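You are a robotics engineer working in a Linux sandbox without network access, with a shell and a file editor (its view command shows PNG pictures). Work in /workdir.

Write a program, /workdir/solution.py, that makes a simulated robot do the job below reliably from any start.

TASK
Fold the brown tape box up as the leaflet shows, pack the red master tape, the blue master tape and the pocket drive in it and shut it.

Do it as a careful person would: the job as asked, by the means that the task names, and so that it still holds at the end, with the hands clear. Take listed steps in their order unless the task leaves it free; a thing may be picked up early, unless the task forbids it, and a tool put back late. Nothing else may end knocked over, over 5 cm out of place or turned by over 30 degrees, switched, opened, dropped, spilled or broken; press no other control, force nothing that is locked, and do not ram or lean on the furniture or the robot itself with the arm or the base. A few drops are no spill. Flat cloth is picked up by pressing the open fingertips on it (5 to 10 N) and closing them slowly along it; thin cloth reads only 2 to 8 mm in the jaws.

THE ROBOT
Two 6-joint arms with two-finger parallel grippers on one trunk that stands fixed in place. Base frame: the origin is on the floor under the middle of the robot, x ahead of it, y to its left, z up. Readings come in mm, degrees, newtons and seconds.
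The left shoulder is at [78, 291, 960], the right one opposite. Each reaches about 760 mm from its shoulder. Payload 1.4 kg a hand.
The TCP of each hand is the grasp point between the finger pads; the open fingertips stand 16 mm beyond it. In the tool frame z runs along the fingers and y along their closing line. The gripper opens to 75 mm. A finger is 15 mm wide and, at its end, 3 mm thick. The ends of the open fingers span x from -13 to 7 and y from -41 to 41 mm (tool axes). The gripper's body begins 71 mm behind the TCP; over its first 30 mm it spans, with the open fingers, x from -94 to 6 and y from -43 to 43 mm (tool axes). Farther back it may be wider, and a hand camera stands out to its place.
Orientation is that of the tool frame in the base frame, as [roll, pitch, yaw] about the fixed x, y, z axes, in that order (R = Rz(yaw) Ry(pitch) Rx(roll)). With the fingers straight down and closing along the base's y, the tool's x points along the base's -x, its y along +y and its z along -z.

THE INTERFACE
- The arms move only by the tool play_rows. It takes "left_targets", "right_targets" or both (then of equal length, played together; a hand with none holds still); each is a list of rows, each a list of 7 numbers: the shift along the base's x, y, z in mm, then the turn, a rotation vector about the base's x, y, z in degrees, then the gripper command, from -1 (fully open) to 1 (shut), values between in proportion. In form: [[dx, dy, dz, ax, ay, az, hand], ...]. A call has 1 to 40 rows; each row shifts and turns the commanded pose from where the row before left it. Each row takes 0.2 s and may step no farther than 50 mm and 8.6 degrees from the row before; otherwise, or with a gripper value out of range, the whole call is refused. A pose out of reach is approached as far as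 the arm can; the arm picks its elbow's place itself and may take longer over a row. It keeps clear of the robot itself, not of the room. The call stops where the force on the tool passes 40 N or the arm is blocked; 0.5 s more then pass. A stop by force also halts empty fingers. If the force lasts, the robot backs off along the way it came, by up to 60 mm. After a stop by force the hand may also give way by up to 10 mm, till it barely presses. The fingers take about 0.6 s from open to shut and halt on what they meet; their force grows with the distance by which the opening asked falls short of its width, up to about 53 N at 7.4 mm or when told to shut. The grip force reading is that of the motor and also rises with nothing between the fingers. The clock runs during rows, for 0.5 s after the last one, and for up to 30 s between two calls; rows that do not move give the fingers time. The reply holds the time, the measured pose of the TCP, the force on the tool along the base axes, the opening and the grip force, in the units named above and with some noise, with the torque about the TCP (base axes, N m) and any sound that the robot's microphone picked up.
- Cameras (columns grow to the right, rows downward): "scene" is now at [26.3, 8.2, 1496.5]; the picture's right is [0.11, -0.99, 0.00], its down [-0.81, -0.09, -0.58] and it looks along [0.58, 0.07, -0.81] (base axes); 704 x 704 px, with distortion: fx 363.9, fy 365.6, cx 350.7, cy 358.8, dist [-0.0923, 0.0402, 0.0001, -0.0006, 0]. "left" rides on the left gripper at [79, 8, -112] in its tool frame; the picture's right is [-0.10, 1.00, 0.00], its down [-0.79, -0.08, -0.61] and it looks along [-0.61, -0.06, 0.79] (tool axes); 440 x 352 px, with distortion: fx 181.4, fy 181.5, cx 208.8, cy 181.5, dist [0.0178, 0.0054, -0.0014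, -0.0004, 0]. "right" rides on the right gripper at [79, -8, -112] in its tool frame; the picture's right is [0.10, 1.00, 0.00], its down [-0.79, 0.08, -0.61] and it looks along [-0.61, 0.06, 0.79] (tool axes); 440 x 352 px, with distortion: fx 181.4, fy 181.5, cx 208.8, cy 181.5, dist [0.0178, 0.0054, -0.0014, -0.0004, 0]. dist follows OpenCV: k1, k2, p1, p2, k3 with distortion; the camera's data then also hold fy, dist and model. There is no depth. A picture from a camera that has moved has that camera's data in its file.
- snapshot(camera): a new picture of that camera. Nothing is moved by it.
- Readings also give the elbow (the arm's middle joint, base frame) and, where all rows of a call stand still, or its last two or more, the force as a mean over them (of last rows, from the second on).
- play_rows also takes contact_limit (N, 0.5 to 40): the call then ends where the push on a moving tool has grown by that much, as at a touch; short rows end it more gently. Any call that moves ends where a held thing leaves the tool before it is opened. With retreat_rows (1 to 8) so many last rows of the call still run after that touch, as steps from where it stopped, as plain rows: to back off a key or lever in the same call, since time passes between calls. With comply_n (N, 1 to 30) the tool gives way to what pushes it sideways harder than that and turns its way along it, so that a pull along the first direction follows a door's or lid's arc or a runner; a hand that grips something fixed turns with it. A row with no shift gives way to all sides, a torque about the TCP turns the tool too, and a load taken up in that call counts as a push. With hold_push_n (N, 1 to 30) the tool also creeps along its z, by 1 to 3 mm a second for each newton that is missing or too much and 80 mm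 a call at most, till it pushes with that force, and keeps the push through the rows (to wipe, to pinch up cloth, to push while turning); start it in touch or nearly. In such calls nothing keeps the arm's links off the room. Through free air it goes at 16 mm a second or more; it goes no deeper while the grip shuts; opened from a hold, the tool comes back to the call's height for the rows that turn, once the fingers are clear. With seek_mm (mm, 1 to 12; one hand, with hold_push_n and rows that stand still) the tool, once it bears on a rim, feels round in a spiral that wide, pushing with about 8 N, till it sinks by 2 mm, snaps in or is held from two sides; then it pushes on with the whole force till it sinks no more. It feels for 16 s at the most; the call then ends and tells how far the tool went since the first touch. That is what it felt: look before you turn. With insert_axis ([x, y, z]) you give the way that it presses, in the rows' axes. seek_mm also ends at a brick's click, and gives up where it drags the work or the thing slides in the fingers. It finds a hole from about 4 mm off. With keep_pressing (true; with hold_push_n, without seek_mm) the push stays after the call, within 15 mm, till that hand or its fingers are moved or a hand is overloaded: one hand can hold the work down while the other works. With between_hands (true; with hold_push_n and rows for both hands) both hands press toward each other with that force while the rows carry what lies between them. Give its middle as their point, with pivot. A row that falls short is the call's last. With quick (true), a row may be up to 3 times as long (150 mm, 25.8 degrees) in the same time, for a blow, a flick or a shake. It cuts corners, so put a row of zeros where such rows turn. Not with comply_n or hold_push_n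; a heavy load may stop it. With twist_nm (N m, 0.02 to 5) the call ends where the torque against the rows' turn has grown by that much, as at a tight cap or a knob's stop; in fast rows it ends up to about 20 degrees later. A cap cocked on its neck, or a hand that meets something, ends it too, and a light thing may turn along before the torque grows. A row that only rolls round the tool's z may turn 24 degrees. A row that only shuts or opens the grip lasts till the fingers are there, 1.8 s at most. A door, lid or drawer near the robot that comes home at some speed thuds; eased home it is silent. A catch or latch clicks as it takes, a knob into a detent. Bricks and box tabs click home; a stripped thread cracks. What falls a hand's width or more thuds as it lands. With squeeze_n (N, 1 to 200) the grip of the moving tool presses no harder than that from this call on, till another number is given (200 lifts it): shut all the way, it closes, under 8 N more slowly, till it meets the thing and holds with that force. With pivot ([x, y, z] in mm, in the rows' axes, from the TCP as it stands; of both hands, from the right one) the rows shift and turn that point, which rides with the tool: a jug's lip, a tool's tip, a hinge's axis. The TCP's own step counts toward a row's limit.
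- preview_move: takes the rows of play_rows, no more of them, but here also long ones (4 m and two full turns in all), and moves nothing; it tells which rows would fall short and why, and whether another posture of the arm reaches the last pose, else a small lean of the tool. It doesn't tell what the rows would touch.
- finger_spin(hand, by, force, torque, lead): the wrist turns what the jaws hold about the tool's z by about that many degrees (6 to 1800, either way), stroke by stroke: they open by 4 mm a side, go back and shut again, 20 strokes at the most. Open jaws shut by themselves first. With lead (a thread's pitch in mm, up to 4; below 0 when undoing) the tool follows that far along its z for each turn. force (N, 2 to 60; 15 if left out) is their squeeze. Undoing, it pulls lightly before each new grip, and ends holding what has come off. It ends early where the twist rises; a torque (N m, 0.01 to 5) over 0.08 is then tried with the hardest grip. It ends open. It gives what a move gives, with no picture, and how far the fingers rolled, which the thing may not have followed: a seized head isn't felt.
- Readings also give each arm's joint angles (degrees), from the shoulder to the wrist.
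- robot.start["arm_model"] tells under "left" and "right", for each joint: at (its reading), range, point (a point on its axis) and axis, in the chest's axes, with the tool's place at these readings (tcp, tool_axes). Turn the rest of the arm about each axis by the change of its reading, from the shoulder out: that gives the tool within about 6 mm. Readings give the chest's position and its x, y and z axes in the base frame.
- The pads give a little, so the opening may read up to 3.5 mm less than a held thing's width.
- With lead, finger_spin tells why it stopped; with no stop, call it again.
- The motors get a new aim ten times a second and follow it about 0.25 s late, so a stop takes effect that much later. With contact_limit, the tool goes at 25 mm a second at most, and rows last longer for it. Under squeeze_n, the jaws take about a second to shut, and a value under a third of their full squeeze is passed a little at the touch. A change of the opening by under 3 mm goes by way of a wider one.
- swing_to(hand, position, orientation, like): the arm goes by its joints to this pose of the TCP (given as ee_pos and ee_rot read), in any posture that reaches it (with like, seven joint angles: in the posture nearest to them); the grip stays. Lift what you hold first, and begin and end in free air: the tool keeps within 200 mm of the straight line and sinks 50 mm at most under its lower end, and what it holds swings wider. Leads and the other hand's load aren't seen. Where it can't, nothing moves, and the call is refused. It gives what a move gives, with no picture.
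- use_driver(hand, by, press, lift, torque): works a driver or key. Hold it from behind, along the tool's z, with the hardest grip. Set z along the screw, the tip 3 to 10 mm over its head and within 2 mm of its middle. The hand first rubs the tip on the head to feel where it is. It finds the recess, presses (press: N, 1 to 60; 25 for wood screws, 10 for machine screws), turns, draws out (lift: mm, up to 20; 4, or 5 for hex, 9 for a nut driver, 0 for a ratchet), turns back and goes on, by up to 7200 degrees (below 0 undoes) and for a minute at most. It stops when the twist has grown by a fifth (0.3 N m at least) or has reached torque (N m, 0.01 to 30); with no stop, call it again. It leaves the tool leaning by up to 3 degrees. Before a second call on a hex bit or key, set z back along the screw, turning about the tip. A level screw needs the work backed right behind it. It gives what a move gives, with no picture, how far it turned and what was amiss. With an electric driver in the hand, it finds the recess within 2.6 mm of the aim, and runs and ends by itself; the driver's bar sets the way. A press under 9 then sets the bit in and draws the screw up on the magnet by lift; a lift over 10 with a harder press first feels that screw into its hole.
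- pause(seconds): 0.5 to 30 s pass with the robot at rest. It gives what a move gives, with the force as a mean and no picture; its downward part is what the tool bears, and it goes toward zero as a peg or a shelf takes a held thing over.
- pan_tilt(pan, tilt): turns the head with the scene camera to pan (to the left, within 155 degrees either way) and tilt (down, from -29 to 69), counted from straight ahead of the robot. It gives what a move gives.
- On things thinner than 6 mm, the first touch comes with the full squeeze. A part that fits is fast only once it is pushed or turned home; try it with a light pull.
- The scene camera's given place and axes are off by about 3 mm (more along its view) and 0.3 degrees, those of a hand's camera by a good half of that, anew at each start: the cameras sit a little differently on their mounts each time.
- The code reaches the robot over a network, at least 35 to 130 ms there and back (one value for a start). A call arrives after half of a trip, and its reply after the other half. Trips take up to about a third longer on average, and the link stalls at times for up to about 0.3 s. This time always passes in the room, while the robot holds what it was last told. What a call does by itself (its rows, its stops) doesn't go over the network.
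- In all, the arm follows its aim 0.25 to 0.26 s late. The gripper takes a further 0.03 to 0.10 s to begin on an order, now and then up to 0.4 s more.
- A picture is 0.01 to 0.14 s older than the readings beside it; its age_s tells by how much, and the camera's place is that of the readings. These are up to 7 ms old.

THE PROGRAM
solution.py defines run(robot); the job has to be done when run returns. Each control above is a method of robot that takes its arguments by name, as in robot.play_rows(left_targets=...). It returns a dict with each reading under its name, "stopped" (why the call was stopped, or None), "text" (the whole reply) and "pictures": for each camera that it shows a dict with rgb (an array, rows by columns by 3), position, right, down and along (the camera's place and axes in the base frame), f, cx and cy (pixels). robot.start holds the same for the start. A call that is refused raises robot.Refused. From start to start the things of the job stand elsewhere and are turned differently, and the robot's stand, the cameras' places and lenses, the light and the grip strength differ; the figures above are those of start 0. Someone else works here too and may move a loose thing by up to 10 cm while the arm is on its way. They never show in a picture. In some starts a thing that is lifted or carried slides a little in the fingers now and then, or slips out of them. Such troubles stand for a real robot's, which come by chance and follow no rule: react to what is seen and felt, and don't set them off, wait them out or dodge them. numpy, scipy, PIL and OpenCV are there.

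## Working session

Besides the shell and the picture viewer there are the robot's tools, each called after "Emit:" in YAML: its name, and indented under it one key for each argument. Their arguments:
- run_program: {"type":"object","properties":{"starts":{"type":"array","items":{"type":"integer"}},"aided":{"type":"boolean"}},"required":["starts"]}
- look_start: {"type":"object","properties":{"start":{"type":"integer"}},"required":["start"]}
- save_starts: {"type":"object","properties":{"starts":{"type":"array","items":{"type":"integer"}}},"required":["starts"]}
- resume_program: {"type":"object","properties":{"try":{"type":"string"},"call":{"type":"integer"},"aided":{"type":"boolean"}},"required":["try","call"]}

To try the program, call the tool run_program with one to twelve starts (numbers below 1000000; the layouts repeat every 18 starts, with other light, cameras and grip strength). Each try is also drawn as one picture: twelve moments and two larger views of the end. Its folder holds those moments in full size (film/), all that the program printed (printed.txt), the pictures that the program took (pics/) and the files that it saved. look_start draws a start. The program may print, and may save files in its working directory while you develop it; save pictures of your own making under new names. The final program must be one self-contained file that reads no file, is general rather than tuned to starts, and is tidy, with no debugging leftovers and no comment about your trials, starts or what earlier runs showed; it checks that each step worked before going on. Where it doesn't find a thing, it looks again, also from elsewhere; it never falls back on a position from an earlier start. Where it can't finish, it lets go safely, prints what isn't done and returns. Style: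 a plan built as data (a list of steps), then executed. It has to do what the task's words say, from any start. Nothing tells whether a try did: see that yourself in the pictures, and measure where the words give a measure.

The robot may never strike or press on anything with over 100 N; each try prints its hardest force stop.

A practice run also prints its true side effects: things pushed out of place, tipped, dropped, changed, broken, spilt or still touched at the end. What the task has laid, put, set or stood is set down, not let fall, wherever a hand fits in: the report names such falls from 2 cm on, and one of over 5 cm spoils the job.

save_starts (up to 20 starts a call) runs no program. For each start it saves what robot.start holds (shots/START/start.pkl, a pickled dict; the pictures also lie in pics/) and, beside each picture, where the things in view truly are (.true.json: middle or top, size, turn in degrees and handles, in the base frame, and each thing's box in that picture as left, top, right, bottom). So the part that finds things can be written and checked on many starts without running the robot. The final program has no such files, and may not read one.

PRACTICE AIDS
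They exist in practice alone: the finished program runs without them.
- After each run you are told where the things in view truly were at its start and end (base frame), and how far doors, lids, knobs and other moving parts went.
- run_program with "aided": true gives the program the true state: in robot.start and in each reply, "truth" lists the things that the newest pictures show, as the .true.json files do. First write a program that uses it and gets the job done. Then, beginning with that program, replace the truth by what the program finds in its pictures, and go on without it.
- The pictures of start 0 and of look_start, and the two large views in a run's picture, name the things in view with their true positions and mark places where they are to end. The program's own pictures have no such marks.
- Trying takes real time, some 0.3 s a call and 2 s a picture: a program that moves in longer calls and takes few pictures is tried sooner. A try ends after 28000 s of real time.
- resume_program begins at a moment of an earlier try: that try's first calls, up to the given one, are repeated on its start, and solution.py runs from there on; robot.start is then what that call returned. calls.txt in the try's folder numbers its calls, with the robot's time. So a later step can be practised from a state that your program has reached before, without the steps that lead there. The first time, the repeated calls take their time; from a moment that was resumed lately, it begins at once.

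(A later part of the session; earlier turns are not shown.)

Emit:
run_program:
  starts: [90,92,93,94,97,99,101,102,103,104,105,107]
  aided: true

```text
start 90: the program ran to its end; ended at 1273 s after 657 calls; force stops 1, the hardest at 40 N; side effects: none; picture: runs/057_start90/film.png
truly, at the start (base frame, mm): brown tape box middle [473.0, 196.0, 751.0], turned -17.0 degrees; master tape middle [379.0, -229.0, 758.0], turned -100.0 degrees; brown tape box inside top [474.0, 197.0, 753.0], turned -17.0 degrees; master tape middle [735.0, -82.0, 758.0], turned -60.0 degrees; pocket drive middle [519.0, -97.0, 758.0], turned 22.0 degrees; brown tape box left side middle [361.0, 230.0, 751.0], turned to 0.0 degrees (shut 90.0, open 0.0); brown tape box left front ear middle [325.0, 113.0, 751.0], turned to -0.0 degrees (shut 90.0, open 0.0); brown tape box front wall middle [437.0, 79.0, 751.0], turned to -0.0 degrees (shut 90.0, open 0.0); brown tape box wall top middle [428.0, 51.0, 751.0], turned to 0.0 degrees (shut 90.0, open 0.0); brown tape box left back ear middle [398.0, 347.0, 751.0], turned to 0.0 degrees (shut 90.0, open 0.0); brown tape box inner wall middle [420.0, 24.0, 751.0], turned to 0.0 degrees (shut 90.0, open 0.0); brown tape box back wall middle [509.0, 312.0, 751.0], turned to -0.0 degrees (shut 90.0, open 0.0); brown tape box right side middle [585.0, 161.0, 751.0], turned to 0.0 degrees (shut 90.0, open 0.0); brown tape box right front ear middle [548.0, 44.0, 751.0], turned to -0.0 degrees (shut 90.0, open 0.0); brown tape box right back ear middle [621.0, 277.0, 751.0], turned to 0.0 degrees (shut 90.0, open 0.0); brown tape box left lid wing middle [443.0, 459.0, 751.0], turned to 0.0 degrees (shut 90.0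, open 0.0)
truly, at the end (base frame, mm): brown tape box middle [399.0, -64.0, 751.0], turned 0.0 degrees; master tape middle [438.0, -97.0, 761.0], turned -90.0 degrees; brown tape box inside top [399.0, -62.0, 753.0], turned 0.0 degrees; master tape middle [359.0, -97.0, 761.0], turned 89.0 degrees; pocket drive middle [390.0, -16.0, 761.0], turned -1.0 degrees; brown tape box wall top middle [399.0, -157.0, 803.0], turned to 83.0 degrees (shut 90.0, open 0.0); brown tape box front wall middle [399.0, -161.0, 777.0], turned to 89.5 degrees (shut 90.0, open 0.0); brown tape box inner wall middle [399.0, -154.0, 778.0], turned to 96.1 degrees (shut 90.0, open 0.0); brown tape box lid flap middle [399.0, -149.0, 776.0], turned to 85.6 degrees (shut 90.0, open 0.0); brown tape box right front ear middle [461.0, -158.0, 777.0], turned to 89.6 degrees (shut 90.0, open 0.0); brown tape box left side middle [308.0, -63.0, 777.0], turned to 90.2 degrees (shut 90.0, open 0.0)
truly, parts that move: brown tape box left side turns from 90 (shut) to 0 (open) degrees: 0 at the start, 0 to 138 on the way, 90.2 at the end; brown tape box left front ear turns from 90 (shut) to 0 (open) degrees: -0 at the start, -7.1 to 151.9 on the way, 89.6 at the end; brown tape box front wall turns from 90 (shut) to 0 (open) degrees: -0 at the start, -6.8 to 91.3 on the way, 89.5 at the end; brown tape box wall top turns from 90 (shut) to 0 (open) degrees: 0 at the start, -0.1 to 98.6 on the way, 83 at the end; brown tape box left back ear turns from 90 (shut) to 0 (open) degrees: 0 at the start, -7.1 to 164.4 on the way, 92.4 at the end; brown tape box inner wall turns from 90 (shut) to 0 (open) degrees: 0 at the start, 0 to 110.3 on the way, 96.1 at the end; brown tape box back wall turns from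 90 (shut) to 0 (open) degrees: -0 at the start, -2.2 to 90.5 on the way, 87.6 at the end; brown tape box right side turns from 90 (shut) to 0 (open) degrees: 0 at the start, 0 to 137.3 on the way, 89.6 at the end
The box is folded, packed and shut.

start 92: the program ran to its end; ended at 1166 s after 621 calls; force stops 1, the hardest at 40 N; side effects: none; picture: runs/057_start92/film.png
truly, at the start (base frame, mm): brown tape box middle [396.0, 18.0, 751.0], turned 31.0 degrees; master tape middle [401.0, -340.0, 758.0], turned -48.0 degrees; brown tape box inside top [395.0, 19.0, 753.0], turned 31.0 degrees; master tape middle [438.0, -197.0, 761.0], turned -91.0 degrees; pocket drive middle [609.0, -185.0, 758.0], turned 33.0 degrees; brown tape box left back ear middle [234.0, 63.0, 751.0], turned to 0.0 degrees (shut 90.0, open 0.0); brown tape box left side middle [295.0, -42.0, 751.0], turned to 0.0 degrees (shut 90.0, open 0.0); brown tape box back wall middle [334.0, 123.0, 751.0], turned to -0.0 degrees (shut 90.0, open 0.0); brown tape box left front ear middle [358.0, -147.0, 751.0], turned to 0.0 degrees (shut 90.0, open 0.0); brown tape box left lid wing middle [180.0, 172.0, 751.0], turned to 0.0 degrees (shut 90.0, open 0.0); brown tape box lid middle [274.0, 224.0, 751.0], turned to 0.0 degrees (shut 90.0, open 0.0); brown tape box inner wall middle [488.0, -137.0, 751.0], turned to -0.0 degrees (shut 90.0, open 0.0); brown tape box wall top middle [473.0, -112.0, 752.0], turned to -0.0 degrees (shut 90.0, open 0.0); brown tape box right back ear middle [435.0, 182.0, 751.0], turned to 0.0 degrees (shut 90.0, open 0.0); brown tape box front wall middle [459.0, -87.0, 752.0], turned to 0.0 degrees (shut 90.0, open 0.0); brown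 tape box right side middle [497.0, 78.0, 752.0], turned to -0.0 degrees (shut 90.0, open 0.0)
truly, at the end (base frame, mm): brown tape box middle [399.0, -63.0, 751.0], turned -1.0 degrees; master tape middle [435.0, -99.0, 761.0], turned 89.0 degrees; brown tape box inside top [399.0, -62.0, 753.0], turned -1.0 degrees; master tape middle [360.0, -98.0, 761.0], turned -92.0 degrees; pocket drive middle [397.0, -10.0, 761.0], turned -1.0 degrees; brown tape box wall top middle [397.0, -157.0, 803.0], turned to 81.4 degrees (shut 90.0, open 0.0); brown tape box front wall middle [397.0, -160.0, 777.0], turned to 89.5 degrees (shut 90.0, open 0.0); brown tape box inner wall middle [397.0, -153.0, 778.0], turned to 97.7 degrees (shut 90.0, open 0.0); brown tape box lid flap middle [397.0, -149.0, 775.0], turned to 85.4 degrees (shut 90.0, open 0.0); brown tape box right front ear middle [459.0, -158.0, 777.0], turned to 89.6 degrees (shut 90.0, open 0.0); brown tape box left side middle [307.0, -62.0, 777.0], turned to 90.5 degrees (shut 90.0, open 0.0)
truly, parts that move: brown tape box left back ear turns from 90 (shut) to 0 (open) degrees: 0 at the start, -17.8 to 164.6 on the way, 92.5 at the end; brown tape box left side turns from 90 (shut) to 0 (open) degrees: 0 at the start, 0 to 142.7 on the way, 90.5 at the end; brown tape box back wall turns from 90 (shut) to 0 (open) degrees: -0 at the start, -0.4 to 90.5 on the way, 87.7 at the end; brown tape box left front ear turns from 90 (shut) to 0 (open) degrees: 0 at the start, -17.8 to 151.7 on the way, 89.6 at the end; brown tape box left lid wing turns from 90 (shut) to 0 (open) degrees: 0 at the start, 0 to 154.2 on the way, 88.1 at the end; brown tape box lid turns from 90 (shut) to 0 (open) degrees: 0 at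 the start, -1.2 to 94.4 on the way, 94.4 at the end; brown tape box inner wall turns from 90 (shut) to 0 (open) degrees: -0 at the start, -0 to 110.3 on the way, 97.7 at the end; brown tape box wall top turns from 90 (shut) to 0 (open) degrees: -0 at the start, -0.2 to 98.5 on the way, 81.4 at the end
trouble: a move was stopped: stopped in row 3 (right hand): the held thing left the tool; the commanded pose is now the measured one
The box is folded, packed and shut.

start 93: the program ran to its end; ended at 633 s after 321 calls; force stops 0; side effects: none; picture: runs/057_start93/film.png
truly, at the start (base frame, mm): brown tape box middle [503.0, 188.0, 751.0], turned 8.0 degrees; master tape middle [390.0, -104.0, 758.0], turned 150.0 degrees; brown tape box inside top [503.0, 189.0, 753.0], turned 8.0 degrees; master tape middle [473.0, -275.0, 758.0], turned 6.0 degrees; pocket drive middle [512.0, -102.0, 758.0], turned -81.0 degrees; brown tape box left side middle [387.0, 172.0, 751.0], turned to 0.0 degrees (shut 90.0, open 0.0); brown tape box left front ear middle [403.0, 51.0, 751.0], turned to -0.0 degrees (shut 90.0, open 0.0); brown tape box left back ear middle [371.0, 293.0, 751.0], turned to 0.0 degrees (shut 90.0, open 0.0); brown tape box inner wall middle [527.0, 10.0, 751.0], turned to -0.0 degrees (shut 90.0, open 0.0); brown tape box front wall middle [519.0, 66.0, 751.0], turned to -0.0 degrees (shut 90.0, open 0.0); brown tape box wall top middle [523.0, 38.0, 751.0], turned to -0.0 degrees (shut 90.0, open 0.0); brown tape box back wall middle [487.0, 309.0, 751.0], turned to -0.0 degrees (shut 90.0, open 0.0); brown tape box left lid wing middle [365.0, 414.0, 751.0], turned to 0.0 degrees (shut 90.0, open 0.0); brown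 tape box right front ear middle [635.0, 81.0, 751.0], turned to -0.0 degrees (shut 90.0, open 0.0); brown tape box right side middle [619.0, 203.0, 751.0], turned to 0.0 degrees (shut 90.0, open 0.0)
truly, at the end (base frame, mm): brown tape box middle [398.0, 128.0, 752.0], turned 0.0 degrees; master tape middle [378.0, -230.0, 758.0], turned -180.0 degrees; brown tape box inside top [398.0, 130.0, 753.0], turned 0.0 degrees; master tape middle [473.0, -275.0, 758.0], turned 6.0 degrees; pocket drive middle [375.0, -349.0, 758.0], turned -1.0 degrees; brown tape box left lid wing middle [293.0, 371.0, 751.0], turned to 0.0 degrees (shut 90.0, open 0.0); brown tape box lid flap middle [401.0, 480.0, 752.0], turned to 0.0 degrees (shut 90.0, open 0.0); brown tape box lid middle [400.0, 367.0, 751.0], turned to 0.0 degrees (shut 90.0, open 0.0); brown tape box left back ear middle [337.0, 220.0, 776.0], turned to 93.5 degrees (shut 90.0, open 0.0); brown tape box back wall middle [399.0, 250.0, 752.0], turned to -0.0 degrees (shut 90.0, open 0.0); brown tape box right lid wing middle [507.0, 370.0, 752.0], turned to 0.1 degrees (shut 90.0, open 0.0); brown tape box right back ear middle [462.0, 222.0, 777.0], turned to 87.2 degrees (shut 90.0, open 0.0); brown tape box left side middle [308.0, 128.0, 777.0], turned to 91.3 degrees (shut 90.0, open 0.0)
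truly, parts that move: brown tape box left side turns from 90 (shut) to 0 (open) degrees: 0 at the start, 0 to 147.6 on the way, 91.3 at the end; brown tape box left front ear turns from 90 (shut) to 0 (open) degrees: -0 at the start, -26.5 to 152.2 on the way, 89.6 at the end; brown tape box left back ear turns from 90 (shut) to 0 (open) degrees: 0 at the start, -26.9 to 164.3 on the way, 93.5 at the end; brown tape box inner wall turns from 90 (shut) to 0 (open) degrees: -0 at the start, -0 to 100 on the way, 90.2 at the end; brown tape box front wall turns from 90 (shut) to 0 (open) degrees: -0 at the start, -1.1 to 91.2 on the way, 89.4 at the end; brown tape box wall top turns from 90 (shut) to 0 (open) degrees: -0 at the start, -0.2 to 98.2 on the way, 89 at the end; brown tape box back wall turns from 90 (shut) to 0 (open) degrees: -0 at the start, -0.8 to 1.7 on the way, -0 at the end; brown tape box left lid wing turns from 90 (shut) to 0 (open) degrees: 0 at the start, 0 to 0 on the way, 0 at the end
trouble: a move was stopped: stopped in row 2 (right hand): the held thing left the tool; the commanded pose is now the measured one
trouble: the inner wall did not lock
trouble: the inner wall did not lock
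Not done: roll and lock the front wall; fold up the far wing; fold up the near wing; fold up the flap; pack the red tape; pack the blue tape; pack the pocket drive; shut the lid (the inner wall did not lock).

start 94: the program ran to its end; ended at 1085 s after 563 calls; force stops 0; side effects: none; picture: runs/057_start94/film.png
truly, at the start (base frame, mm): brown tape box middle [394.0, 42.0, 752.0], turned 13.0 degrees; master tape middle [416.0, -272.0, 758.0], turned -10.0 degrees; brown tape box inside top [394.0, 43.0, 753.0], turned 13.0 degrees; master tape middle [473.0, -385.0, 758.0], turned -96.0 degrees; pocket drive middle [329.0, -387.0, 758.0], turned -90.0 degrees; brown tape box left side middle [280.0, 16.0, 752.0], turned to -0.0 degrees (shut 90.0, open 0.0); brown tape box left front ear middle [306.0, -103.0, 752.0], turned to -0.0 degrees (shut 90.0, open 0.0); brown tape box left back ear middle [253.0, 135.0, 752.0], turned to -0.0 degrees (shut 90.0, open 0.0); brown tape box front wall middle [420.0, -78.0, 752.0], turned to -0.0 degrees (shut 90.0, open 0.0); brown tape box wall top middle [427.0, -106.0, 752.0], turned to -0.0 degrees (shut 90.0, open 0.0); brown tape box inner wall middle [433.0, -134.0, 752.0], turned to 0.0 degrees (shut 90.0, open 0.0); brown tape box back wall middle [367.0, 161.0, 752.0], turned to -0.1 degrees (shut 90.0, open 0.0); brown tape box right side middle [508.0, 67.0, 752.0], turned to -0.0 degrees (shut 90.0, open 0.0); brown tape box right front ear middle [535.0, -53.0, 752.0], turned to -0.0 degrees (shut 90.0, open 0.0); brown tape box left lid wing middle [237.0, 255.0, 752.0], turned to 0.0 degrees (shut 90.0, open 0.0); brown tape box right back ear middle [482.0, 186.0,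 752.0], turned to -0.0 degrees (shut 90.0, open 0.0)
truly, at the end (base frame, mm): brown tape box middle [401.0, -56.0, 751.0], turned 0.0 degrees; master tape middle [435.0, -87.0, 761.0], turned 88.0 degrees; brown tape box inside top [401.0, -55.0, 753.0], turned 0.0 degrees; master tape middle [360.0, -90.0, 761.0], turned -90.0 degrees; pocket drive middle [395.0, -7.0, 761.0], turned -180.0 degrees; brown tape box wall top middle [400.0, -150.0, 803.0], turned to 82.4 degrees (shut 90.0, open 0.0); brown tape box front wall middle [400.0, -153.0, 777.0], turned to 89.5 degrees (shut 90.0, open 0.0); brown tape box inner wall middle [401.0, -146.0, 778.0], turned to 96.7 degrees (shut 90.0, open 0.0); brown tape box lid flap middle [401.0, -141.0, 775.0], turned to 85.6 degrees (shut 90.0, open 0.0); brown tape box right front ear middle [463.0, -150.0, 777.0], turned to 89.6 degrees (shut 90.0, open 0.0)
truly, parts that move: brown tape box left side turns from 90 (shut) to 0 (open) degrees: -0 at the start, -0 to 143.7 on the way, 90.5 at the end; brown tape box left front ear turns from 90 (shut) to 0 (open) degrees: -0 at the start, -20.3 to 151.8 on the way, 89.6 at the end; brown tape box left back ear turns from 90 (shut) to 0 (open) degrees: -0 at the start, -20.3 to 164.9 on the way, 92.9 at the end; brown tape box front wall turns from 90 (shut) to 0 (open) degrees: -0 at the start, -1.2 to 90.7 on the way, 89.5 at the end; brown tape box wall top turns from 90 (shut) to 0 (open) degrees: -0 at the start, -0.2 to 98.4 on the way, 82.4 at the end; brown tape box inner wall turns from 90 (shut) to 0 (open) degrees: 0 at the start, 0 to 108.4 on the way, 96.7 at the end; brown tape box back wall turns from 90 (shut) to 0 (open) degrees: -0.1 at the start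, -1.7 to 90.5 on the way, 87.8 at the end; brown tape box right side turns from 90 (shut) to 0 (open) degrees: -0 at the start, -0 to 146.3 on the way, 89.6 at the end
The box is folded, packed and shut.

start 97: the program ran to its end; ended at 698 s after 364 calls; force stops 0; side effects: none; picture: runs/057_start97/film.png
truly, at the start (base frame, mm): brown tape box middle [472.0, 62.0, 751.0], turned 14.0 degrees; master tape middle [368.0, -218.0, 758.0], turned 171.0 degrees; brown tape box inside top [472.0, 64.0, 753.0], turned 14.0 degrees; master tape middle [503.0, -296.0, 758.0], turned -176.0 degrees; pocket drive middle [621.0, -168.0, 758.0], turned -153.0 degrees; brown tape box left front ear middle [389.0, -85.0, 751.0], turned to -0.0 degrees (shut 90.0, open 0.0); brown tape box left side middle [358.0, 33.0, 751.0], turned to 0.0 degrees (shut 90.0, open 0.0); brown tape box left back ear middle [329.0, 151.0, 751.0], turned to 0.0 degrees (shut 90.0, open 0.0); brown tape box inner wall middle [516.0, -112.0, 751.0], turned to -0.0 degrees (shut 90.0, open 0.0); brown tape box wall top middle [509.0, -84.0, 751.0], turned to -0.0 degrees (shut 90.0, open 0.0); brown tape box front wall middle [502.0, -56.0, 751.0], turned to -0.0 degrees (shut 90.0, open 0.0); brown tape box back wall middle [442.0, 181.0, 751.0], turned to -0.0 degrees (shut 90.0, open 0.0); brown tape box left lid wing middle [308.0, 271.0, 751.0], turned to 0.0 degrees (shut 90.0, open 0.0); brown tape box lid middle [413.0, 294.0, 751.0], turned to 0.0 degrees (shut 90.0, open 0.0); brown tape box right front ear middle [616.0, -28.0, 751.0], turned to -0.0 degrees (shut 90.0, open 0.0); brown tape box right side middle [586.0, 91.0, 751.0], turned to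 0.0 degrees (shut 90.0, open 0.0)
truly, at the end (base frame, mm): brown tape box middle [402.0, 124.0, 751.0], turned 0.0 degrees; master tape middle [368.0, -218.0, 758.0], turned 171.0 degrees; brown tape box inside top [402.0, 126.0, 753.0], turned 0.0 degrees; master tape middle [503.0, -296.0, 758.0], turned -176.0 degrees; pocket drive middle [381.0, -332.0, 758.0], turned -179.0 degrees; brown tape box left lid wing middle [295.0, 367.0, 752.0], turned to -0.0 degrees (shut 90.0, open 0.0); brown tape box lid flap middle [402.0, 476.0, 752.0], turned to 0.3 degrees (shut 90.0, open 0.0); brown tape box lid middle [402.0, 363.0, 752.0], turned to -0.2 degrees (shut 90.0, open 0.0); brown tape box left back ear middle [340.0, 216.0, 776.0], turned to 93.4 degrees (shut 90.0, open 0.0); brown tape box back wall middle [402.0, 246.0, 752.0], turned to 0.1 degrees (shut 90.0, open 0.0); brown tape box right lid wing middle [509.0, 367.0, 752.0], turned to 0.1 degrees (shut 90.0, open 0.0); brown tape box right back ear middle [465.0, 218.0, 777.0], turned to 89.6 degrees (shut 90.0, open 0.0); brown tape box left side middle [312.0, 124.0, 777.0], turned to 91.5 degrees (shut 90.0, open 0.0)
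truly, parts that move: brown tape box left front ear turns from 90 (shut) to 0 (open) degrees: -0 at the start, -21.8 to 151.9 on the way, 89.6 at the end; brown tape box left side turns from 90 (shut) to 0 (open) degrees: 0 at the start, 0 to 144.3 on the way, 91.5 at the end; brown tape box left back ear turns from 90 (shut) to 0 (open) degrees: 0 at the start, -21.8 to 164.5 on the way, 93.4 at the end; brown tape box inner wall turns from 90 (shut) to 0 (open) degrees: -0 at the start, -0.1 to 109.2 on the way, 89.1 at the end; brown tape box wall top turns from 90 (shut) to 0 (open) degrees: -0 at the start, -0.1 to 98.6 on the way, 90.1 at the end; brown tape box front wall turns from 90 (shut) to 0 (open) degrees: -0 at the start, -3.9 to 91.2 on the way, 89.4 at the end; brown tape box back wall turns from 90 (shut) to 0 (open) degrees: -0 at the start, -0.4 to 1.1 on the way, 0.1 at the end; brown tape box left lid wing turns from 90 (shut) to 0 (open) degrees: 0 at the start, 0 to 0 on the way, -0 at the end
trouble: the inner wall did not lock
trouble: the inner wall did not lock
trouble: the inner wall did not lock
Not done: roll and lock the front wall; fold up the far wing; fold up the near wing; fold up the flap; pack the red tape; pack the blue tape; pack the pocket drive; shut the lid (the inner wall did not lock).

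start 99: the program ran to its end; ended at 1338 s after 711 calls; force stops 1, the hardest at 40 N; side effects: none; picture: runs/057_start99/film.png
truly, at the start (base frame, mm): brown tape box middle [299.0, 153.0, 751.0], turned -14.0 degrees; master tape middle [229.0, -148.0, 758.0], turned -53.0 degrees; brown tape box inside top [300.0, 154.0, 753.0], turned -14.0 degrees; master tape middle [291.0, -273.0, 758.0], turned -155.0 degrees; pocket drive middle [460.0, -122.0, 758.0], turned -17.0 degrees; brown tape box front wall middle [270.0, 34.0, 751.0], turned to -0.0 degrees (shut 90.0, open 0.0); brown tape box right side middle [413.0, 125.0, 751.0], turned to 0.0 degrees (shut 90.0, open 0.0); brown tape box wall top middle [263.0, 6.0, 751.0], turned to -0.0 degrees (shut 90.0, open 0.0); brown tape box inner wall middle [256.0, -22.0, 751.0], turned to 0.0 degrees (shut 90.0, open 0.0); brown tape box right front ear middle [384.0, 6.0, 751.0], turned to -0.0 degrees (shut 90.0, open 0.0); brown tape box left side middle [185.0, 181.0, 751.0], turned to 0.0 degrees (shut 90.0, open 0.0); brown tape box left front ear middle [156.0, 61.0, 751.0], turned to -0.0 degrees (shut 90.0, open 0.0); brown tape box back wall middle [328.0, 271.0, 751.0], turned to -0.0 degrees (shut 90.0, open 0.0); brown tape box right back ear middle [442.0, 243.0, 751.0], turned to 0.0 degrees (shut 90.0, open 0.0); brown tape box left back ear middle [215.0, 299.0, 751.0], turned to 0.0 degrees (shut 90.0, open 0.0); brown tape box lid middle [356.0, 385.0, 751.0], turned to 0.0 degrees (shut 90.0, open 0.0)
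truly, at the end (base frame, mm): brown tape box middle [397.0, -67.0, 751.0], turned 0.0 degrees; master tape middle [434.0, -97.0, 761.0], turned 90.0 degrees; brown tape box inside top [397.0, -65.0, 753.0], turned 0.0 degrees; master tape middle [354.0, -96.0, 761.0], turned -90.0 degrees; pocket drive middle [393.0, -17.0, 761.0], turned 0.0 degrees; brown tape box wall top middle [398.0, -160.0, 803.0], turned to 81.6 degrees (shut 90.0, open 0.0); brown tape box front wall middle [398.0, -163.0, 777.0], turned to 89.5 degrees (shut 90.0, open 0.0); brown tape box inner wall middle [398.0, -156.0, 778.0], turned to 97.5 degrees (shut 90.0, open 0.0); brown tape box lid flap middle [398.0, -152.0, 775.0], turned to 85.5 degrees (shut 90.0, open 0.0)
truly, parts that move: brown tape box front wall turns from 90 (shut) to 0 (open) degrees: -0 at the start, -8.8 to 91 on the way, 89.5 at the end; brown tape box right side turns from 90 (shut) to 0 (open) degrees: 0 at the start, 0 to 141.9 on the way, 89.6 at the end; brown tape box wall top turns from 90 (shut) to 0 (open) degrees: -0 at the start, -0.2 to 98.3 on the way, 81.6 at the end; brown tape box inner wall turns from 90 (shut) to 0 (open) degrees: 0 at the start, 0 to 110 on the way, 97.5 at the end; brown tape box right front ear turns from 90 (shut) to 0 (open) degrees: -0 at the start, -11.5 to 152.6 on the way, 89.6 at the end; brown tape box left side turns from 90 (shut) to 0 (open) degrees: 0 at the start, 0 to 146.8 on the way, 89.6 at the end; brown tape box left front ear turns from 90 (shut) to 0 (open) degrees: -0 at the start, -23.8 to 152 on the way, 89.6 at the end; brown tape box back wall turns from 90 (shut) to 0 (open) degrees: -0 at the start, -1.6 to 90.4 on the way, 87.6 at the end
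trouble: a move was stopped: row 1 (row 1: the arm would meet the other arm; short by 4.0 mm and 1.0 degrees)
trouble: a move was stopped: stopped in row 9 (right hand): the held thing left the tool; the commanded pose is now the measured one
trouble: a move was stopped: stopped in row 9 (right hand): the held thing left the tool; the commanded pose is now the measured one
The box is folded, packed and shut.

start 101: the program ran to its end; ended at 1230 s after 618 calls; force stops 0; side effects: none; picture: runs/057_start101/film.png
truly, at the start (base frame, mm): brown tape box middle [345.0, 273.0, 751.0], turned -25.0 degrees; master tape middle [404.0, -179.0, 758.0], turned 56.0 degrees; brown tape box inside top [345.0, 274.0, 753.0], turned -25.0 degrees; master tape middle [376.0, -44.0, 758.0], turned -145.0 degrees; pocket drive middle [517.0, -44.0, 758.0], turned 165.0 degrees; brown tape box front wall middle [293.0, 162.0, 751.0], turned to -0.0 degrees (shut 90.0, open 0.0); brown tape box wall top middle [280.0, 136.0, 751.0], turned to 0.0 degrees (shut 90.0, open 0.0); brown tape box inner wall middle [268.0, 110.0, 751.0], turned to 0.0 degrees (shut 90.0, open 0.0); brown tape box left front ear middle [187.0, 212.0, 751.0], turned to -0.0 degrees (shut 90.0, open 0.0); brown tape box right front ear middle [398.0, 112.0, 751.0], turned to -0.0 degrees (shut 90.0, open 0.0); brown tape box left side middle [239.0, 323.0, 751.0], turned to 0.0 degrees (shut 90.0, open 0.0); brown tape box right side middle [451.0, 223.0, 751.0], turned to 0.0 degrees (shut 90.0, open 0.0); brown tape box back wall middle [397.0, 383.0, 751.0], turned to -0.0 degrees (shut 90.0, open 0.0); brown tape box left back ear middle [291.0, 433.0, 751.0],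 turned to 0.0 degrees (shut 90.0, open 0.0); brown tape box right back ear middle [503.0, 333.0, 751.0], turned to 0.0 degrees (shut 90.0, open 0.0); brown tape box lid middle [447.0, 489.0, 751.0], turned to 0.0 degrees (shut 90.0, open 0.0)
truly, at the end (base frame, mm): brown tape box middle [398.0, -63.0, 751.0], turned 0.0 degrees; master tape middle [432.0, -95.0, 761.0], turned 89.0 degrees; brown tape box inside top [398.0, -62.0, 753.0], turned 0.0 degrees; master tape middle [356.0, -94.0, 761.0], turned -91.0 degrees; pocket drive middle [391.0, -14.0, 761.0], turned 179.0 degrees; brown tape box wall top middle [397.0, -157.0, 803.0], turned to 81.9 degrees (shut 90.0, open 0.0); brown tape box front wall middle [397.0, -160.0, 777.0], turned to 89.5 degrees (shut 90.0, open 0.0); brown tape box inner wall middle [397.0, -153.0, 778.0], turned to 97.2 degrees (shut 90.0, open 0.0); brown tape box lid flap middle [397.0, -149.0, 777.0], turned to 85.9 degrees (shut 90.0, open 0.0); brown tape box right front ear middle [460.0, -157.0, 777.0], turned to 89.6 degrees (shut 90.0, open 0.0)
truly, parts that move: brown tape box front wall turns from 90 (shut) to 0 (open) degrees: -0 at the start, -3.1 to 91.2 on the way, 89.5 at the end; brown tape box wall top turns from 90 (shut) to 0 (open) degrees: 0 at the start, -0.2 to 97.5 on the way, 81.9 at the end; brown tape box inner wall turns from 90 (shut) to 0 (open) degrees: 0 at the start, 0 to 109.1 on the way, 97.2 at the end; brown tape box left front ear turns from 90 (shut) to 0 (open) degrees: -0 at the start, -22.8 to 151.8 on the way, 89.6 at the end; brown tape box right front ear turns from 90 (shut) to 0 (open) degrees: -0 at the start, -3.7 to 151.2 on the way, 89.6 at the end; brown tape box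 left side turns from 90 (shut) to 0 (open) degrees: 0 at the start, 0 to 144.7 on the way, 90 at the end; brown tape box right side turns from 90 (shut) to 0 (open) degrees: 0 at the start, 0 to 136.3 on the way, 89.6 at the end; brown tape box back wall turns from 90 (shut) to 0 (open) degrees: -0 at the start, -1 to 90.5 on the way, 87.6 at the end
The box is folded, packed and shut.

start 102: the program ran to its end; ended at 1064 s after 574 calls; force stops 4, the hardest at 47 N; side effects: none; picture: runs/057_start102/film.png
truly, at the start (base frame, mm): brown tape box middle [363.0, 146.0, 751.0], turned -14.0 degrees; master tape middle [302.0, -277.0, 758.0], turned 100.0 degrees; brown tape box inside top [363.0, 148.0, 753.0], turned -14.0 degrees; master tape middle [303.0, -181.0, 758.0], turned 171.0 degrees; pocket drive middle [416.0, -202.0, 758.0], turned 146.0 degrees; brown tape box left front ear middle [220.0, 55.0, 751.0], turned to -0.0 degrees (shut 90.0, open 0.0); brown tape box front wall middle [334.0, 28.0, 751.0], turned to -0.0 degrees (shut 90.0, open 0.0); brown tape box wall top middle [327.0, 0.0, 751.0], turned to -0.0 degrees (shut 90.0, open 0.0); brown tape box inner wall middle [320.0, -28.0, 751.0], turned to 0.0 degrees (shut 90.0, open 0.0); brown tape box left side middle [249.0, 174.0, 751.0], turned to 0.0 degrees (shut 90.0, open 0.0); brown tape box right front ear middle [448.0, 0.0, 751.0], turned to -0.0 degrees (shut 90.0, open 0.0); brown tape box right side middle [477.0, 119.0, 751.0], turned to 0.0 degrees (shut 90.0, open 0.0); brown tape box left back ear middle [278.0, 292.0, 751.0], turned to 0.0 degrees (shut 90.0, open 0.0); brown tape box back wall middle [391.0, 265.0, 751.0], turned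 to -0.0 degrees (shut 90.0, open 0.0); brown tape box right back ear middle [505.0, 237.0, 751.0], turned to 0.0 degrees (shut 90.0, open 0.0); brown tape box left lid wing middle [316.0, 408.0, 751.0], turned to 0.0 degrees (shut 90.0, open 0.0)
truly, at the end (base frame, mm): brown tape box middle [394.0, -65.0, 751.0], turned 0.0 degrees; master tape middle [431.0, -101.0, 761.0], turned -90.0 degrees; brown tape box inside top [394.0, -63.0, 753.0], turned 0.0 degrees; master tape middle [353.0, -97.0, 761.0], turned -92.0 degrees; pocket drive middle [390.0, -14.0, 761.0], turned 179.0 degrees; brown tape box wall top middle [393.0, -158.0, 803.0], turned to 83.4 degrees (shut 90.0, open 0.0); brown tape box front wall middle [393.0, -162.0, 777.0], turned to 89.5 degrees (shut 90.0, open 0.0); brown tape box inner wall middle [394.0, -155.0, 778.0], turned to 95.7 degrees (shut 90.0, open 0.0); brown tape box lid flap middle [394.0, -150.0, 776.0], turned to 85.8 degrees (shut 90.0, open 0.0); brown tape box right front ear middle [456.0, -159.0, 777.0], turned to 89.6 degrees (shut 90.0, open 0.0); brown tape box left side middle [303.0, -64.0, 777.0], turned to 90.6 degrees (shut 90.0, open 0.0)
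truly, parts that move: brown tape box left front ear turns from 90 (shut) to 0 (open) degrees: -0 at the start, -27.7 to 151.5 on the way, 89.6 at the end; brown tape box front wall turns from 90 (shut) to 0 (open) degrees: -0 at the start, -1.7 to 91.3 on the way, 89.5 at the end; brown tape box wall top turns from 90 (shut) to 0 (open) degrees: -0 at the start, -0.1 to 98.1 on the way, 83.4 at the end; brown tape box inner wall turns from 90 (shut) to 0 (open) degrees: 0 at the start, 0 to 110.3 on the way, 95.7 at the end; brown tape box left side turns from 90 (shut) to 0 (open) degrees: 0 at the start, 0 to 146.2 on the way, 90.6 at the end; brown tape box right front ear turns from 90 (shut) to 0 (open) degrees: -0 at the start, -19.1 to 149.2 on the way, 89.6 at the end; brown tape box right side turns from 90 (shut) to 0 (open) degrees: 0 at the start, 0 to 143.1 on the way, 89.6 at the end; brown tape box left back ear turns from 90 (shut) to 0 (open) degrees: 0 at the start, -27.7 to 164.7 on the way, 92.6 at the end
trouble: a move was stopped: stopped in row 2 (left hand): the force on the tool passed its limit at 47 N (the readings are from after the stop); the commanded pose is now the measured one
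The box is folded, packed and shut.

start 103: the program ran to its end; ended at 725 s after 368 calls; force stops 0; side effects: none; picture: runs/057_start103/film.png
truly, at the start (base frame, mm): brown tape box middle [535.0, 28.0, 752.0], turned 28.0 degrees; master tape middle [396.0, -310.0, 758.0], turned 153.0 degrees; brown tape box inside top [534.0, 29.0, 753.0], turned 28.0 degrees; master tape middle [507.0, -436.0, 758.0], turned 161.0 degrees; pocket drive middle [591.0, -269.0, 758.0], turned -122.0 degrees; brown tape box left back ear middle [374.0, 80.0, 752.0], turned to -0.0 degrees (shut 90.0, open 0.0); brown tape box left lid wing middle [326.0, 191.0, 751.0], turned to 0.0 degrees (shut 90.0, open 0.0); brown tape box left side middle [432.0, -28.0, 752.0], turned to -0.0 degrees (shut 90.0, open 0.0); brown tape box back wall middle [477.0, 136.0, 752.0], turned to -0.1 degrees (shut 90.0, open 0.0); brown tape box left front ear middle [490.0, -135.0, 752.0], turned to 0.0 degrees (shut 90.0, open 0.0); brown tape box lid middle [422.0, 239.0, 751.0], turned to 0.1 degrees (shut 90.0, open 0.0); brown tape box lid flap middle [368.0, 337.0, 751.0], turned to -0.0 degrees (shut 90.0, open 0.0); brown tape box front wall middle [593.0, -80.0, 752.0], turned to 0.0 degrees (shut 90.0, open 0.0); brown tape box wall top middle [607.0, -105.0, 752.0], turned to 0.0 degrees (shut 90.0, open 0.0); brown tape box right back ear middle [580.0, 191.0, 752.0], turned to -0.0 degrees (shut 90.0, open 0.0); brown tape box inner wall middle [620.0, -130.0, 752.0], turned to 0.0 degrees (shut 90.0, open 0.0)
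truly, at the end (base frame, mm): brown tape box middle [405.0, 126.0, 752.0], turned 1.0 degrees; master tape middle [396.0, -310.0, 758.0], turned 153.0 degrees; brown tape box inside top [405.0, 127.0, 753.0], turned 1.0 degrees; master tape middle [507.0, -436.0, 758.0], turned 161.0 degrees; pocket drive middle [383.0, -433.0, 758.0], turned 180.0 degrees; brown tape box left lid wing middle [292.0, 366.0, 751.0], turned to -0.0 degrees (shut 90.0, open 0.0); brown tape box lid flap middle [397.0, 477.0, 752.0], turned to 0.0 degrees (shut 90.0, open 0.0); brown tape box lid middle [399.0, 365.0, 751.0], turned to 0.0 degrees (shut 90.0, open 0.0); brown tape box left back ear middle [341.0, 216.0, 776.0], turned to 93.4 degrees (shut 90.0, open 0.0); brown tape box back wall middle [402.0, 248.0, 752.0], turned to -0.0 degrees (shut 90.0, open 0.0); brown tape box right lid wing middle [506.0, 371.0, 752.0], turned to 0.1 degrees (shut 90.0, open 0.0); brown tape box right back ear middle [466.0, 222.0, 777.0], turned to 86.9 degrees (shut 90.0, open 0.0); brown tape box left side middle [314.0, 124.0, 777.0], turned to 91.5 degrees (shut 90.0, open 0.0)
truly, parts that move: brown tape box left back ear turns from 90 (shut) to 0 (open) degrees: -0 at the start, -25.2 to 164.2 on the way, 93.4 at the end; brown tape box left lid wing turns from 90 (shut) to 0 (open) degrees: 0 at the start, 0 to 0 on the way, -0 at the end; brown tape box left side turns from 90 (shut) to 0 (open) degrees: -0 at the start, -0 to 145.4 on the way, 91.5 at the end; brown tape box back wall turns from 90 (shut) to 0 (open) degrees: -0.1 at the start, -0.8 to 1 on the way, -0 at the end; brown tape box left front ear turns from 90 (shut) to 0 (open) degrees: 0 at the start, -25.2 to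 152 on the way, 89.6 at the end; brown tape box lid turns from 90 (shut) to 0 (open) degrees: 0.1 at the start, -0.2 to 1 on the way, 0 at the end; brown tape box lid flap turns from 90 (shut) to 0 (open) degrees: -0 at the start, -0 to -0 on the way, 0 at the end; brown tape box front wall turns from 90 (shut) to 0 (open) degrees: 0 at the start, -3.3 to 90.6 on the way, 89.4 at the end
trouble: the inner wall did not lock
trouble: the inner wall did not lock
trouble: the inner wall did not lock
Not done: roll and lock the front wall; fold up the far wing; fold up the near wing; fold up the flap; pack the red tape; pack the blue tape; pack the pocket drive; shut the lid (the inner wall did not lock).

start 104: the program ran to its end; ended at 91 s after 60 calls; force stops 0; side effects: none; picture: runs/057_start104/film.png
truly, at the start (base frame, mm): brown tape box middle [331.0, 69.0, 751.0], turned 7.0 degrees; master tape middle [359.0, -167.0, 760.0], turned -66.0 degrees; brown tape box inside top [331.0, 70.0, 753.0], turned 7.0 degrees; master tape middle [283.0, -289.0, 758.0], turned 136.0 degrees; pocket drive middle [508.0, -250.0, 760.0], turned 91.0 degrees; brown tape box left side middle [215.0, 54.0, 751.0], turned to -0.0 degrees (shut 90.0, open 0.0); brown tape box front wall middle [347.0, -53.0, 751.0], turned to -0.0 degrees (shut 90.0, open 0.0); brown tape box left front ear middle [231.0, -68.0, 751.0], turned to -0.0 degrees (shut 90.0, open 0.0); brown tape box wall top middle [350.0, -81.0, 751.0], turned to -0.0 degrees (shut 90.0, open 0.0); brown tape box inner wall middle [354.0, -110.0, 751.0], turned to 0.0 degrees (shut 90.0, open 0.0); brown tape box back wall middle [316.0, 190.0, 751.0], turned to 0.0 degrees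 (shut 90.0, open 0.0); brown tape box left back ear middle [200.0, 175.0, 751.0], turned to 0.0 degrees (shut 90.0, open 0.0); brown tape box right side middle [448.0, 83.0, 751.0], turned to -0.0 degrees (shut 90.0, open 0.0); brown tape box right front ear middle [463.0, -38.0, 751.0], turned to -0.0 degrees (shut 90.0, open 0.0); brown tape box right back ear middle [432.0, 204.0, 751.0], turned to 0.0 degrees (shut 90.0, open 0.0); brown tape box lid middle [302.0, 306.0, 751.0], turned to 0.0 degrees (shut 90.0, open 0.0)
truly, at the end (base frame, mm): brown tape box middle [331.0, 69.0, 751.0], turned 7.0 degrees; master tape middle [359.0, -167.0, 760.0], turned -66.0 degrees; brown tape box inside top [331.0, 70.0, 753.0], turned 7.0 degrees; master tape middle [283.0, -289.0, 758.0], turned 136.0 degrees; pocket drive middle [508.0, -250.0, 760.0], turned 91.0 degrees; brown tape box lid flap middle [288.0, 418.0, 751.0], turned to 0.0 degrees (shut 90.0, open 0.0); brown tape box lid middle [302.0, 306.0, 751.0], turned to 0.0 degrees (shut 90.0, open 0.0); brown tape box left lid wing middle [195.0, 296.0, 751.0], turned to 0.0 degrees (shut 90.0, open 0.0); brown tape box right lid wing middle [407.0, 323.0, 751.0], turned to 0.0 degrees (shut 90.0, open 0.0); brown tape box back wall middle [316.0, 190.0, 751.0], turned to 0.0 degrees (shut 90.0, open 0.0); brown tape box left back ear middle [200.0, 175.0, 751.0], turned to 0.0 degrees (shut 90.0, open 0.0); brown tape box right back ear middle [432.0, 204.0, 751.0], turned to 0.0 degrees (shut 90.0, open 0.0); brown tape box inner wall middle [354.0, -110.0, 751.0], turned to 0.0 degrees (shut 90.0, open 0.0)
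truly, parts that move: brown tape box left side turns from 90 (shut) to 0 (open) degrees: -0 at the start, -0 to -0 on the way, -0 at the end; brown tape box front wall turns from 90 (shut) to 0 (open) degrees: -0 at the start, -0 to -0 on the way, -0 at the end; brown tape box left front ear turns from 90 (shut) to 0 (open) degrees: -0 at the start, -0 to -0 on the way, -0 at the end; brown tape box wall top turns from 90 (shut) to 0 (open) degrees: -0 at the start, -0 to -0 on the way, -0 at the end; brown tape box inner wall turns from 90 (shut) to 0 (open) degrees: 0 at the start, 0 to 0 on the way, 0 at the end; brown tape box back wall turns from 90 (shut) to 0 (open) degrees: 0 at the start, 0 to 0 on the way, 0 at the end; brown tape box left back ear turns from 90 (shut) to 0 (open) degrees: 0 at the start, 0 to 0 on the way, 0 at the end; brown tape box right side turns from 90 (shut) to 0 (open) degrees: -0 at the start, -0 to -0 on the way, -0 at the end
trouble: the red tape is not to be seen
trouble: the red tape is not to be seen
trouble: the red tape is not to be seen
Not done: find the box and the things; put the things aside; fold up the far side; fold up the near side; fold in the ears; roll and lock the front wall; fold up the far wing; fold up the near wing; fold up the flap; pack the red tape; pack the blue tape; pack the pocket drive; shut the lid (the red tape is not to be seen).

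start 105: the program ran to its end; ended at 1247 s after 683 calls; force stops 0; side effects: none; picture: runs/057_start105/film.png
truly, at the start (base frame, mm): brown tape box middle [537.0, 145.0, 751.0], turned 27.0 degrees; master tape middle [456.0, -270.0, 758.0], turned -42.0 degrees; brown tape box inside top [537.0, 146.0, 753.0], turned 27.0 degrees; master tape middle [650.0, -114.0, 758.0], turned -119.0 degrees; pocket drive middle [450.0, -161.0, 758.0], turned 171.0 degrees; brown tape box left side middle [433.0, 91.0, 751.0], turned to 0.0 degrees (shut 90.0, open 0.0); brown tape box left back ear middle [378.0, 199.0, 751.0], turned to 0.0 degrees (shut 90.0, open 0.0); brown tape box left front ear middle [490.0, -18.0, 751.0], turned to -0.0 degrees (shut 90.0, open 0.0); brown tape box left lid wing middle [331.0, 311.0, 751.0], turned to 0.0 degrees (shut 90.0, open 0.0); brown tape box back wall middle [481.0, 253.0, 751.0], turned to -0.0 degrees (shut 90.0, open 0.0); brown tape box lid middle [427.0, 357.0, 751.0], turned to 0.0 degrees (shut 90.0, open 0.0); brown tape box front wall middle [594.0, 36.0, 751.0], turned to -0.0 degrees (shut 90.0, open 0.0); brown tape box wall top middle [607.0, 11.0, 751.0], turned to -0.0 degrees (shut 90.0, open 0.0); brown tape box inner wall middle [620.0, -15.0, 751.0], turned to -0.0 degrees (shut 90.0, open 0.0); brown tape box right side middle [641.0, 199.0, 751.0], turned to 0.0 degrees (shut 90.0, open 0.0); brown tape box right back ear middle [585.0, 307.0, 751.0], turned to 0.0 degrees (shut 90.0, open 0.0)
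truly, at the end (base frame, mm): brown tape box middle [398.0, -54.0, 751.0], turned -1.0 degrees; master tape middle [433.0, -85.0, 761.0], turned 86.0 degrees; brown tape box inside top [398.0, -53.0, 753.0], turned -1.0 degrees; master tape middle [356.0, -89.0, 761.0], turned -91.0 degrees; pocket drive middle [390.0, -3.0, 761.0], turned 179.0 degrees; brown tape box wall top middle [396.0, -148.0, 803.0], turned to 79.8 degrees (shut 90.0, open 0.0); brown tape box front wall middle [396.0, -151.0, 777.0], turned to 89.5 degrees (shut 90.0, open 0.0); brown tape box inner wall middle [396.0, -144.0, 779.0], turned to 99.3 degrees (shut 90.0, open 0.0); brown tape box lid flap middle [396.0, -140.0, 775.0], turned to 85.4 degrees (shut 90.0, open 0.0)
truly, parts that move: brown tape box left side turns from 90 (shut) to 0 (open) degrees: 0 at the start, 0 to 143.5 on the way, 91 at the end; brown tape box left back ear turns from 90 (shut) to 0 (open) degrees: 0 at the start, -19.8 to 165.2 on the way, 92.6 at the end; brown tape box left front ear turns from 90 (shut) to 0 (open) degrees: -0 at the start, -19.8 to 151.8 on the way, 89.6 at the end; brown tape box left lid wing turns from 90 (shut) to 0 (open) degrees: 0 at the start, 0 to 156.4 on the way, 89.4 at the end; brown tape box back wall turns from 90 (shut) to 0 (open) degrees: -0 at the start, -1.2 to 90.8 on the way, 87.6 at the end; brown tape box lid turns from 90 (shut) to 0 (open) degrees: 0 at the start, -1.2 to 94.5 on the way, 94.4 at the end; brown tape box front wall turns from 90 (shut) to 0 (open) degrees: -0 at the start, -1.2 to 90.6 on the way, 89.5 at the end; brown tape box wall top turns from 90 (shut) to 0 (open) degrees: -0 at the start, -0.2 to 96.7 on the way, 79.8 at the end
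trouble: the inner wall did not lock
trouble: the inner wall did not lock
The box is folded, packed and shut.

start 107: the program ran to its end; ended at 1384 s after 722 calls; force stops 3, the hardest at 40 N; side effects: none; picture: runs/057_start107/film.png
truly, at the start (base frame, mm): brown tape box middle [497.0, 71.0, 751.0], turned 4.0 degrees; master tape middle [485.0, -302.0, 758.0], turned -7.0 degrees; brown tape box inside top [496.0, 73.0, 753.0], turned 4.0 degrees; master tape middle [592.0, -222.0, 758.0], turned 120.0 degrees; pocket drive middle [731.0, -131.0, 758.0], turned 126.0 degrees; brown tape box left side middle [380.0, 63.0, 751.0], turned to 0.0 degrees (shut 90.0, open 0.0); brown tape box left back ear middle [372.0, 185.0, 751.0], turned to 0.0 degrees (shut 90.0, open 0.0); brown tape box left front ear middle [388.0, -59.0, 751.0], turned to -0.0 degrees (shut 90.0, open 0.0); brown tape box back wall middle [488.0, 193.0, 751.0], turned to -0.0 degrees (shut 90.0, open 0.0); brown tape box front wall middle [505.0, -51.0, 751.0], turned to -0.0 degrees (shut 90.0, open 0.0); brown tape box left lid wing middle [373.0, 306.0, 751.0], turned to 0.0 degrees (shut 90.0, open 0.0); brown tape box wall top middle [507.0, -79.0, 751.0], turned to -0.0 degrees (shut 90.0, open 0.0); brown tape box inner wall middle [509.0, -108.0, 751.0], turned to 0.0 degrees (shut 90.0, open 0.0); brown tape box lid middle [480.0, 310.0, 751.0], turned to 0.0 degrees (shut 90.0, open 0.0); brown tape box right side middle [613.0, 79.0, 751.0], turned to 0.0 degrees (shut 90.0, open 0.0); brown tape box right back ear middle [605.0, 201.0, 751.0], turned to 0.0 degrees (shut 90.0, open 0.0)
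truly, at the end (base frame, mm): brown tape box middle [421.0, -67.0, 751.0], turned 0.0 degrees; master tape middle [458.0, -100.0, 761.0], turned 90.0 degrees; brown tape box inside top [421.0, -65.0, 753.0], turned 0.0 degrees; master tape middle [381.0, -99.0, 761.0], turned 90.0 degrees; pocket drive middle [414.0, -15.0, 761.0], turned 0.0 degrees; brown tape box wall top middle [420.0, -160.0, 803.0], turned to 81.0 degrees (shut 90.0, open 0.0); brown tape box front wall middle [420.0, -164.0, 777.0], turned to 89.5 degrees (shut 90.0, open 0.0); brown tape box inner wall middle [420.0, -157.0, 778.0], turned to 98.1 degrees (shut 90.0, open 0.0); brown tape box lid flap middle [420.0, -152.0, 775.0], turned to 85.5 degrees (shut 90.0, open 0.0)
truly, parts that move: brown tape box left side turns from 90 (shut) to 0 (open) degrees: 0 at the start, 0 to 138.5 on the way, 90.4 at the end; brown tape box left back ear turns from 90 (shut) to 0 (open) degrees: 0 at the start, -8 to 164.8 on the way, 92.8 at the end; brown tape box left front ear turns from 90 (shut) to 0 (open) degrees: -0 at the start, -8 to 151.3 on the way, 89.6 at the end; brown tape box back wall turns from 90 (shut) to 0 (open) degrees: -0 at the start, -0.6 to 90.5 on the way, 87.7 at the end; brown tape box front wall turns from 90 (shut) to 0 (open) degrees: -0 at the start, -6.1 to 91.2 on the way, 89.5 at the end; brown tape box left lid wing turns from 90 (shut) to 0 (open) degrees: 0 at the start, 0 to 155.2 on the way, 89.3 at the end; brown tape box wall top turns from 90 (shut) to 0 (open) degrees: -0 at the start, -0.2 to 97.6 on the way, 81 at the end; brown tape box inner wall turns from 90 (shut) to 0 (open) degrees: 0 at the start, 0 to 108.5 on the way, 98.1 at the end
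trouble: a move was stopped: stopped in row 15 (right hand): the force on the tool passed its limit at 40 N (the readings are from after the stop); the commanded pose is now the measured one
The box is folded, packed and shut.
```

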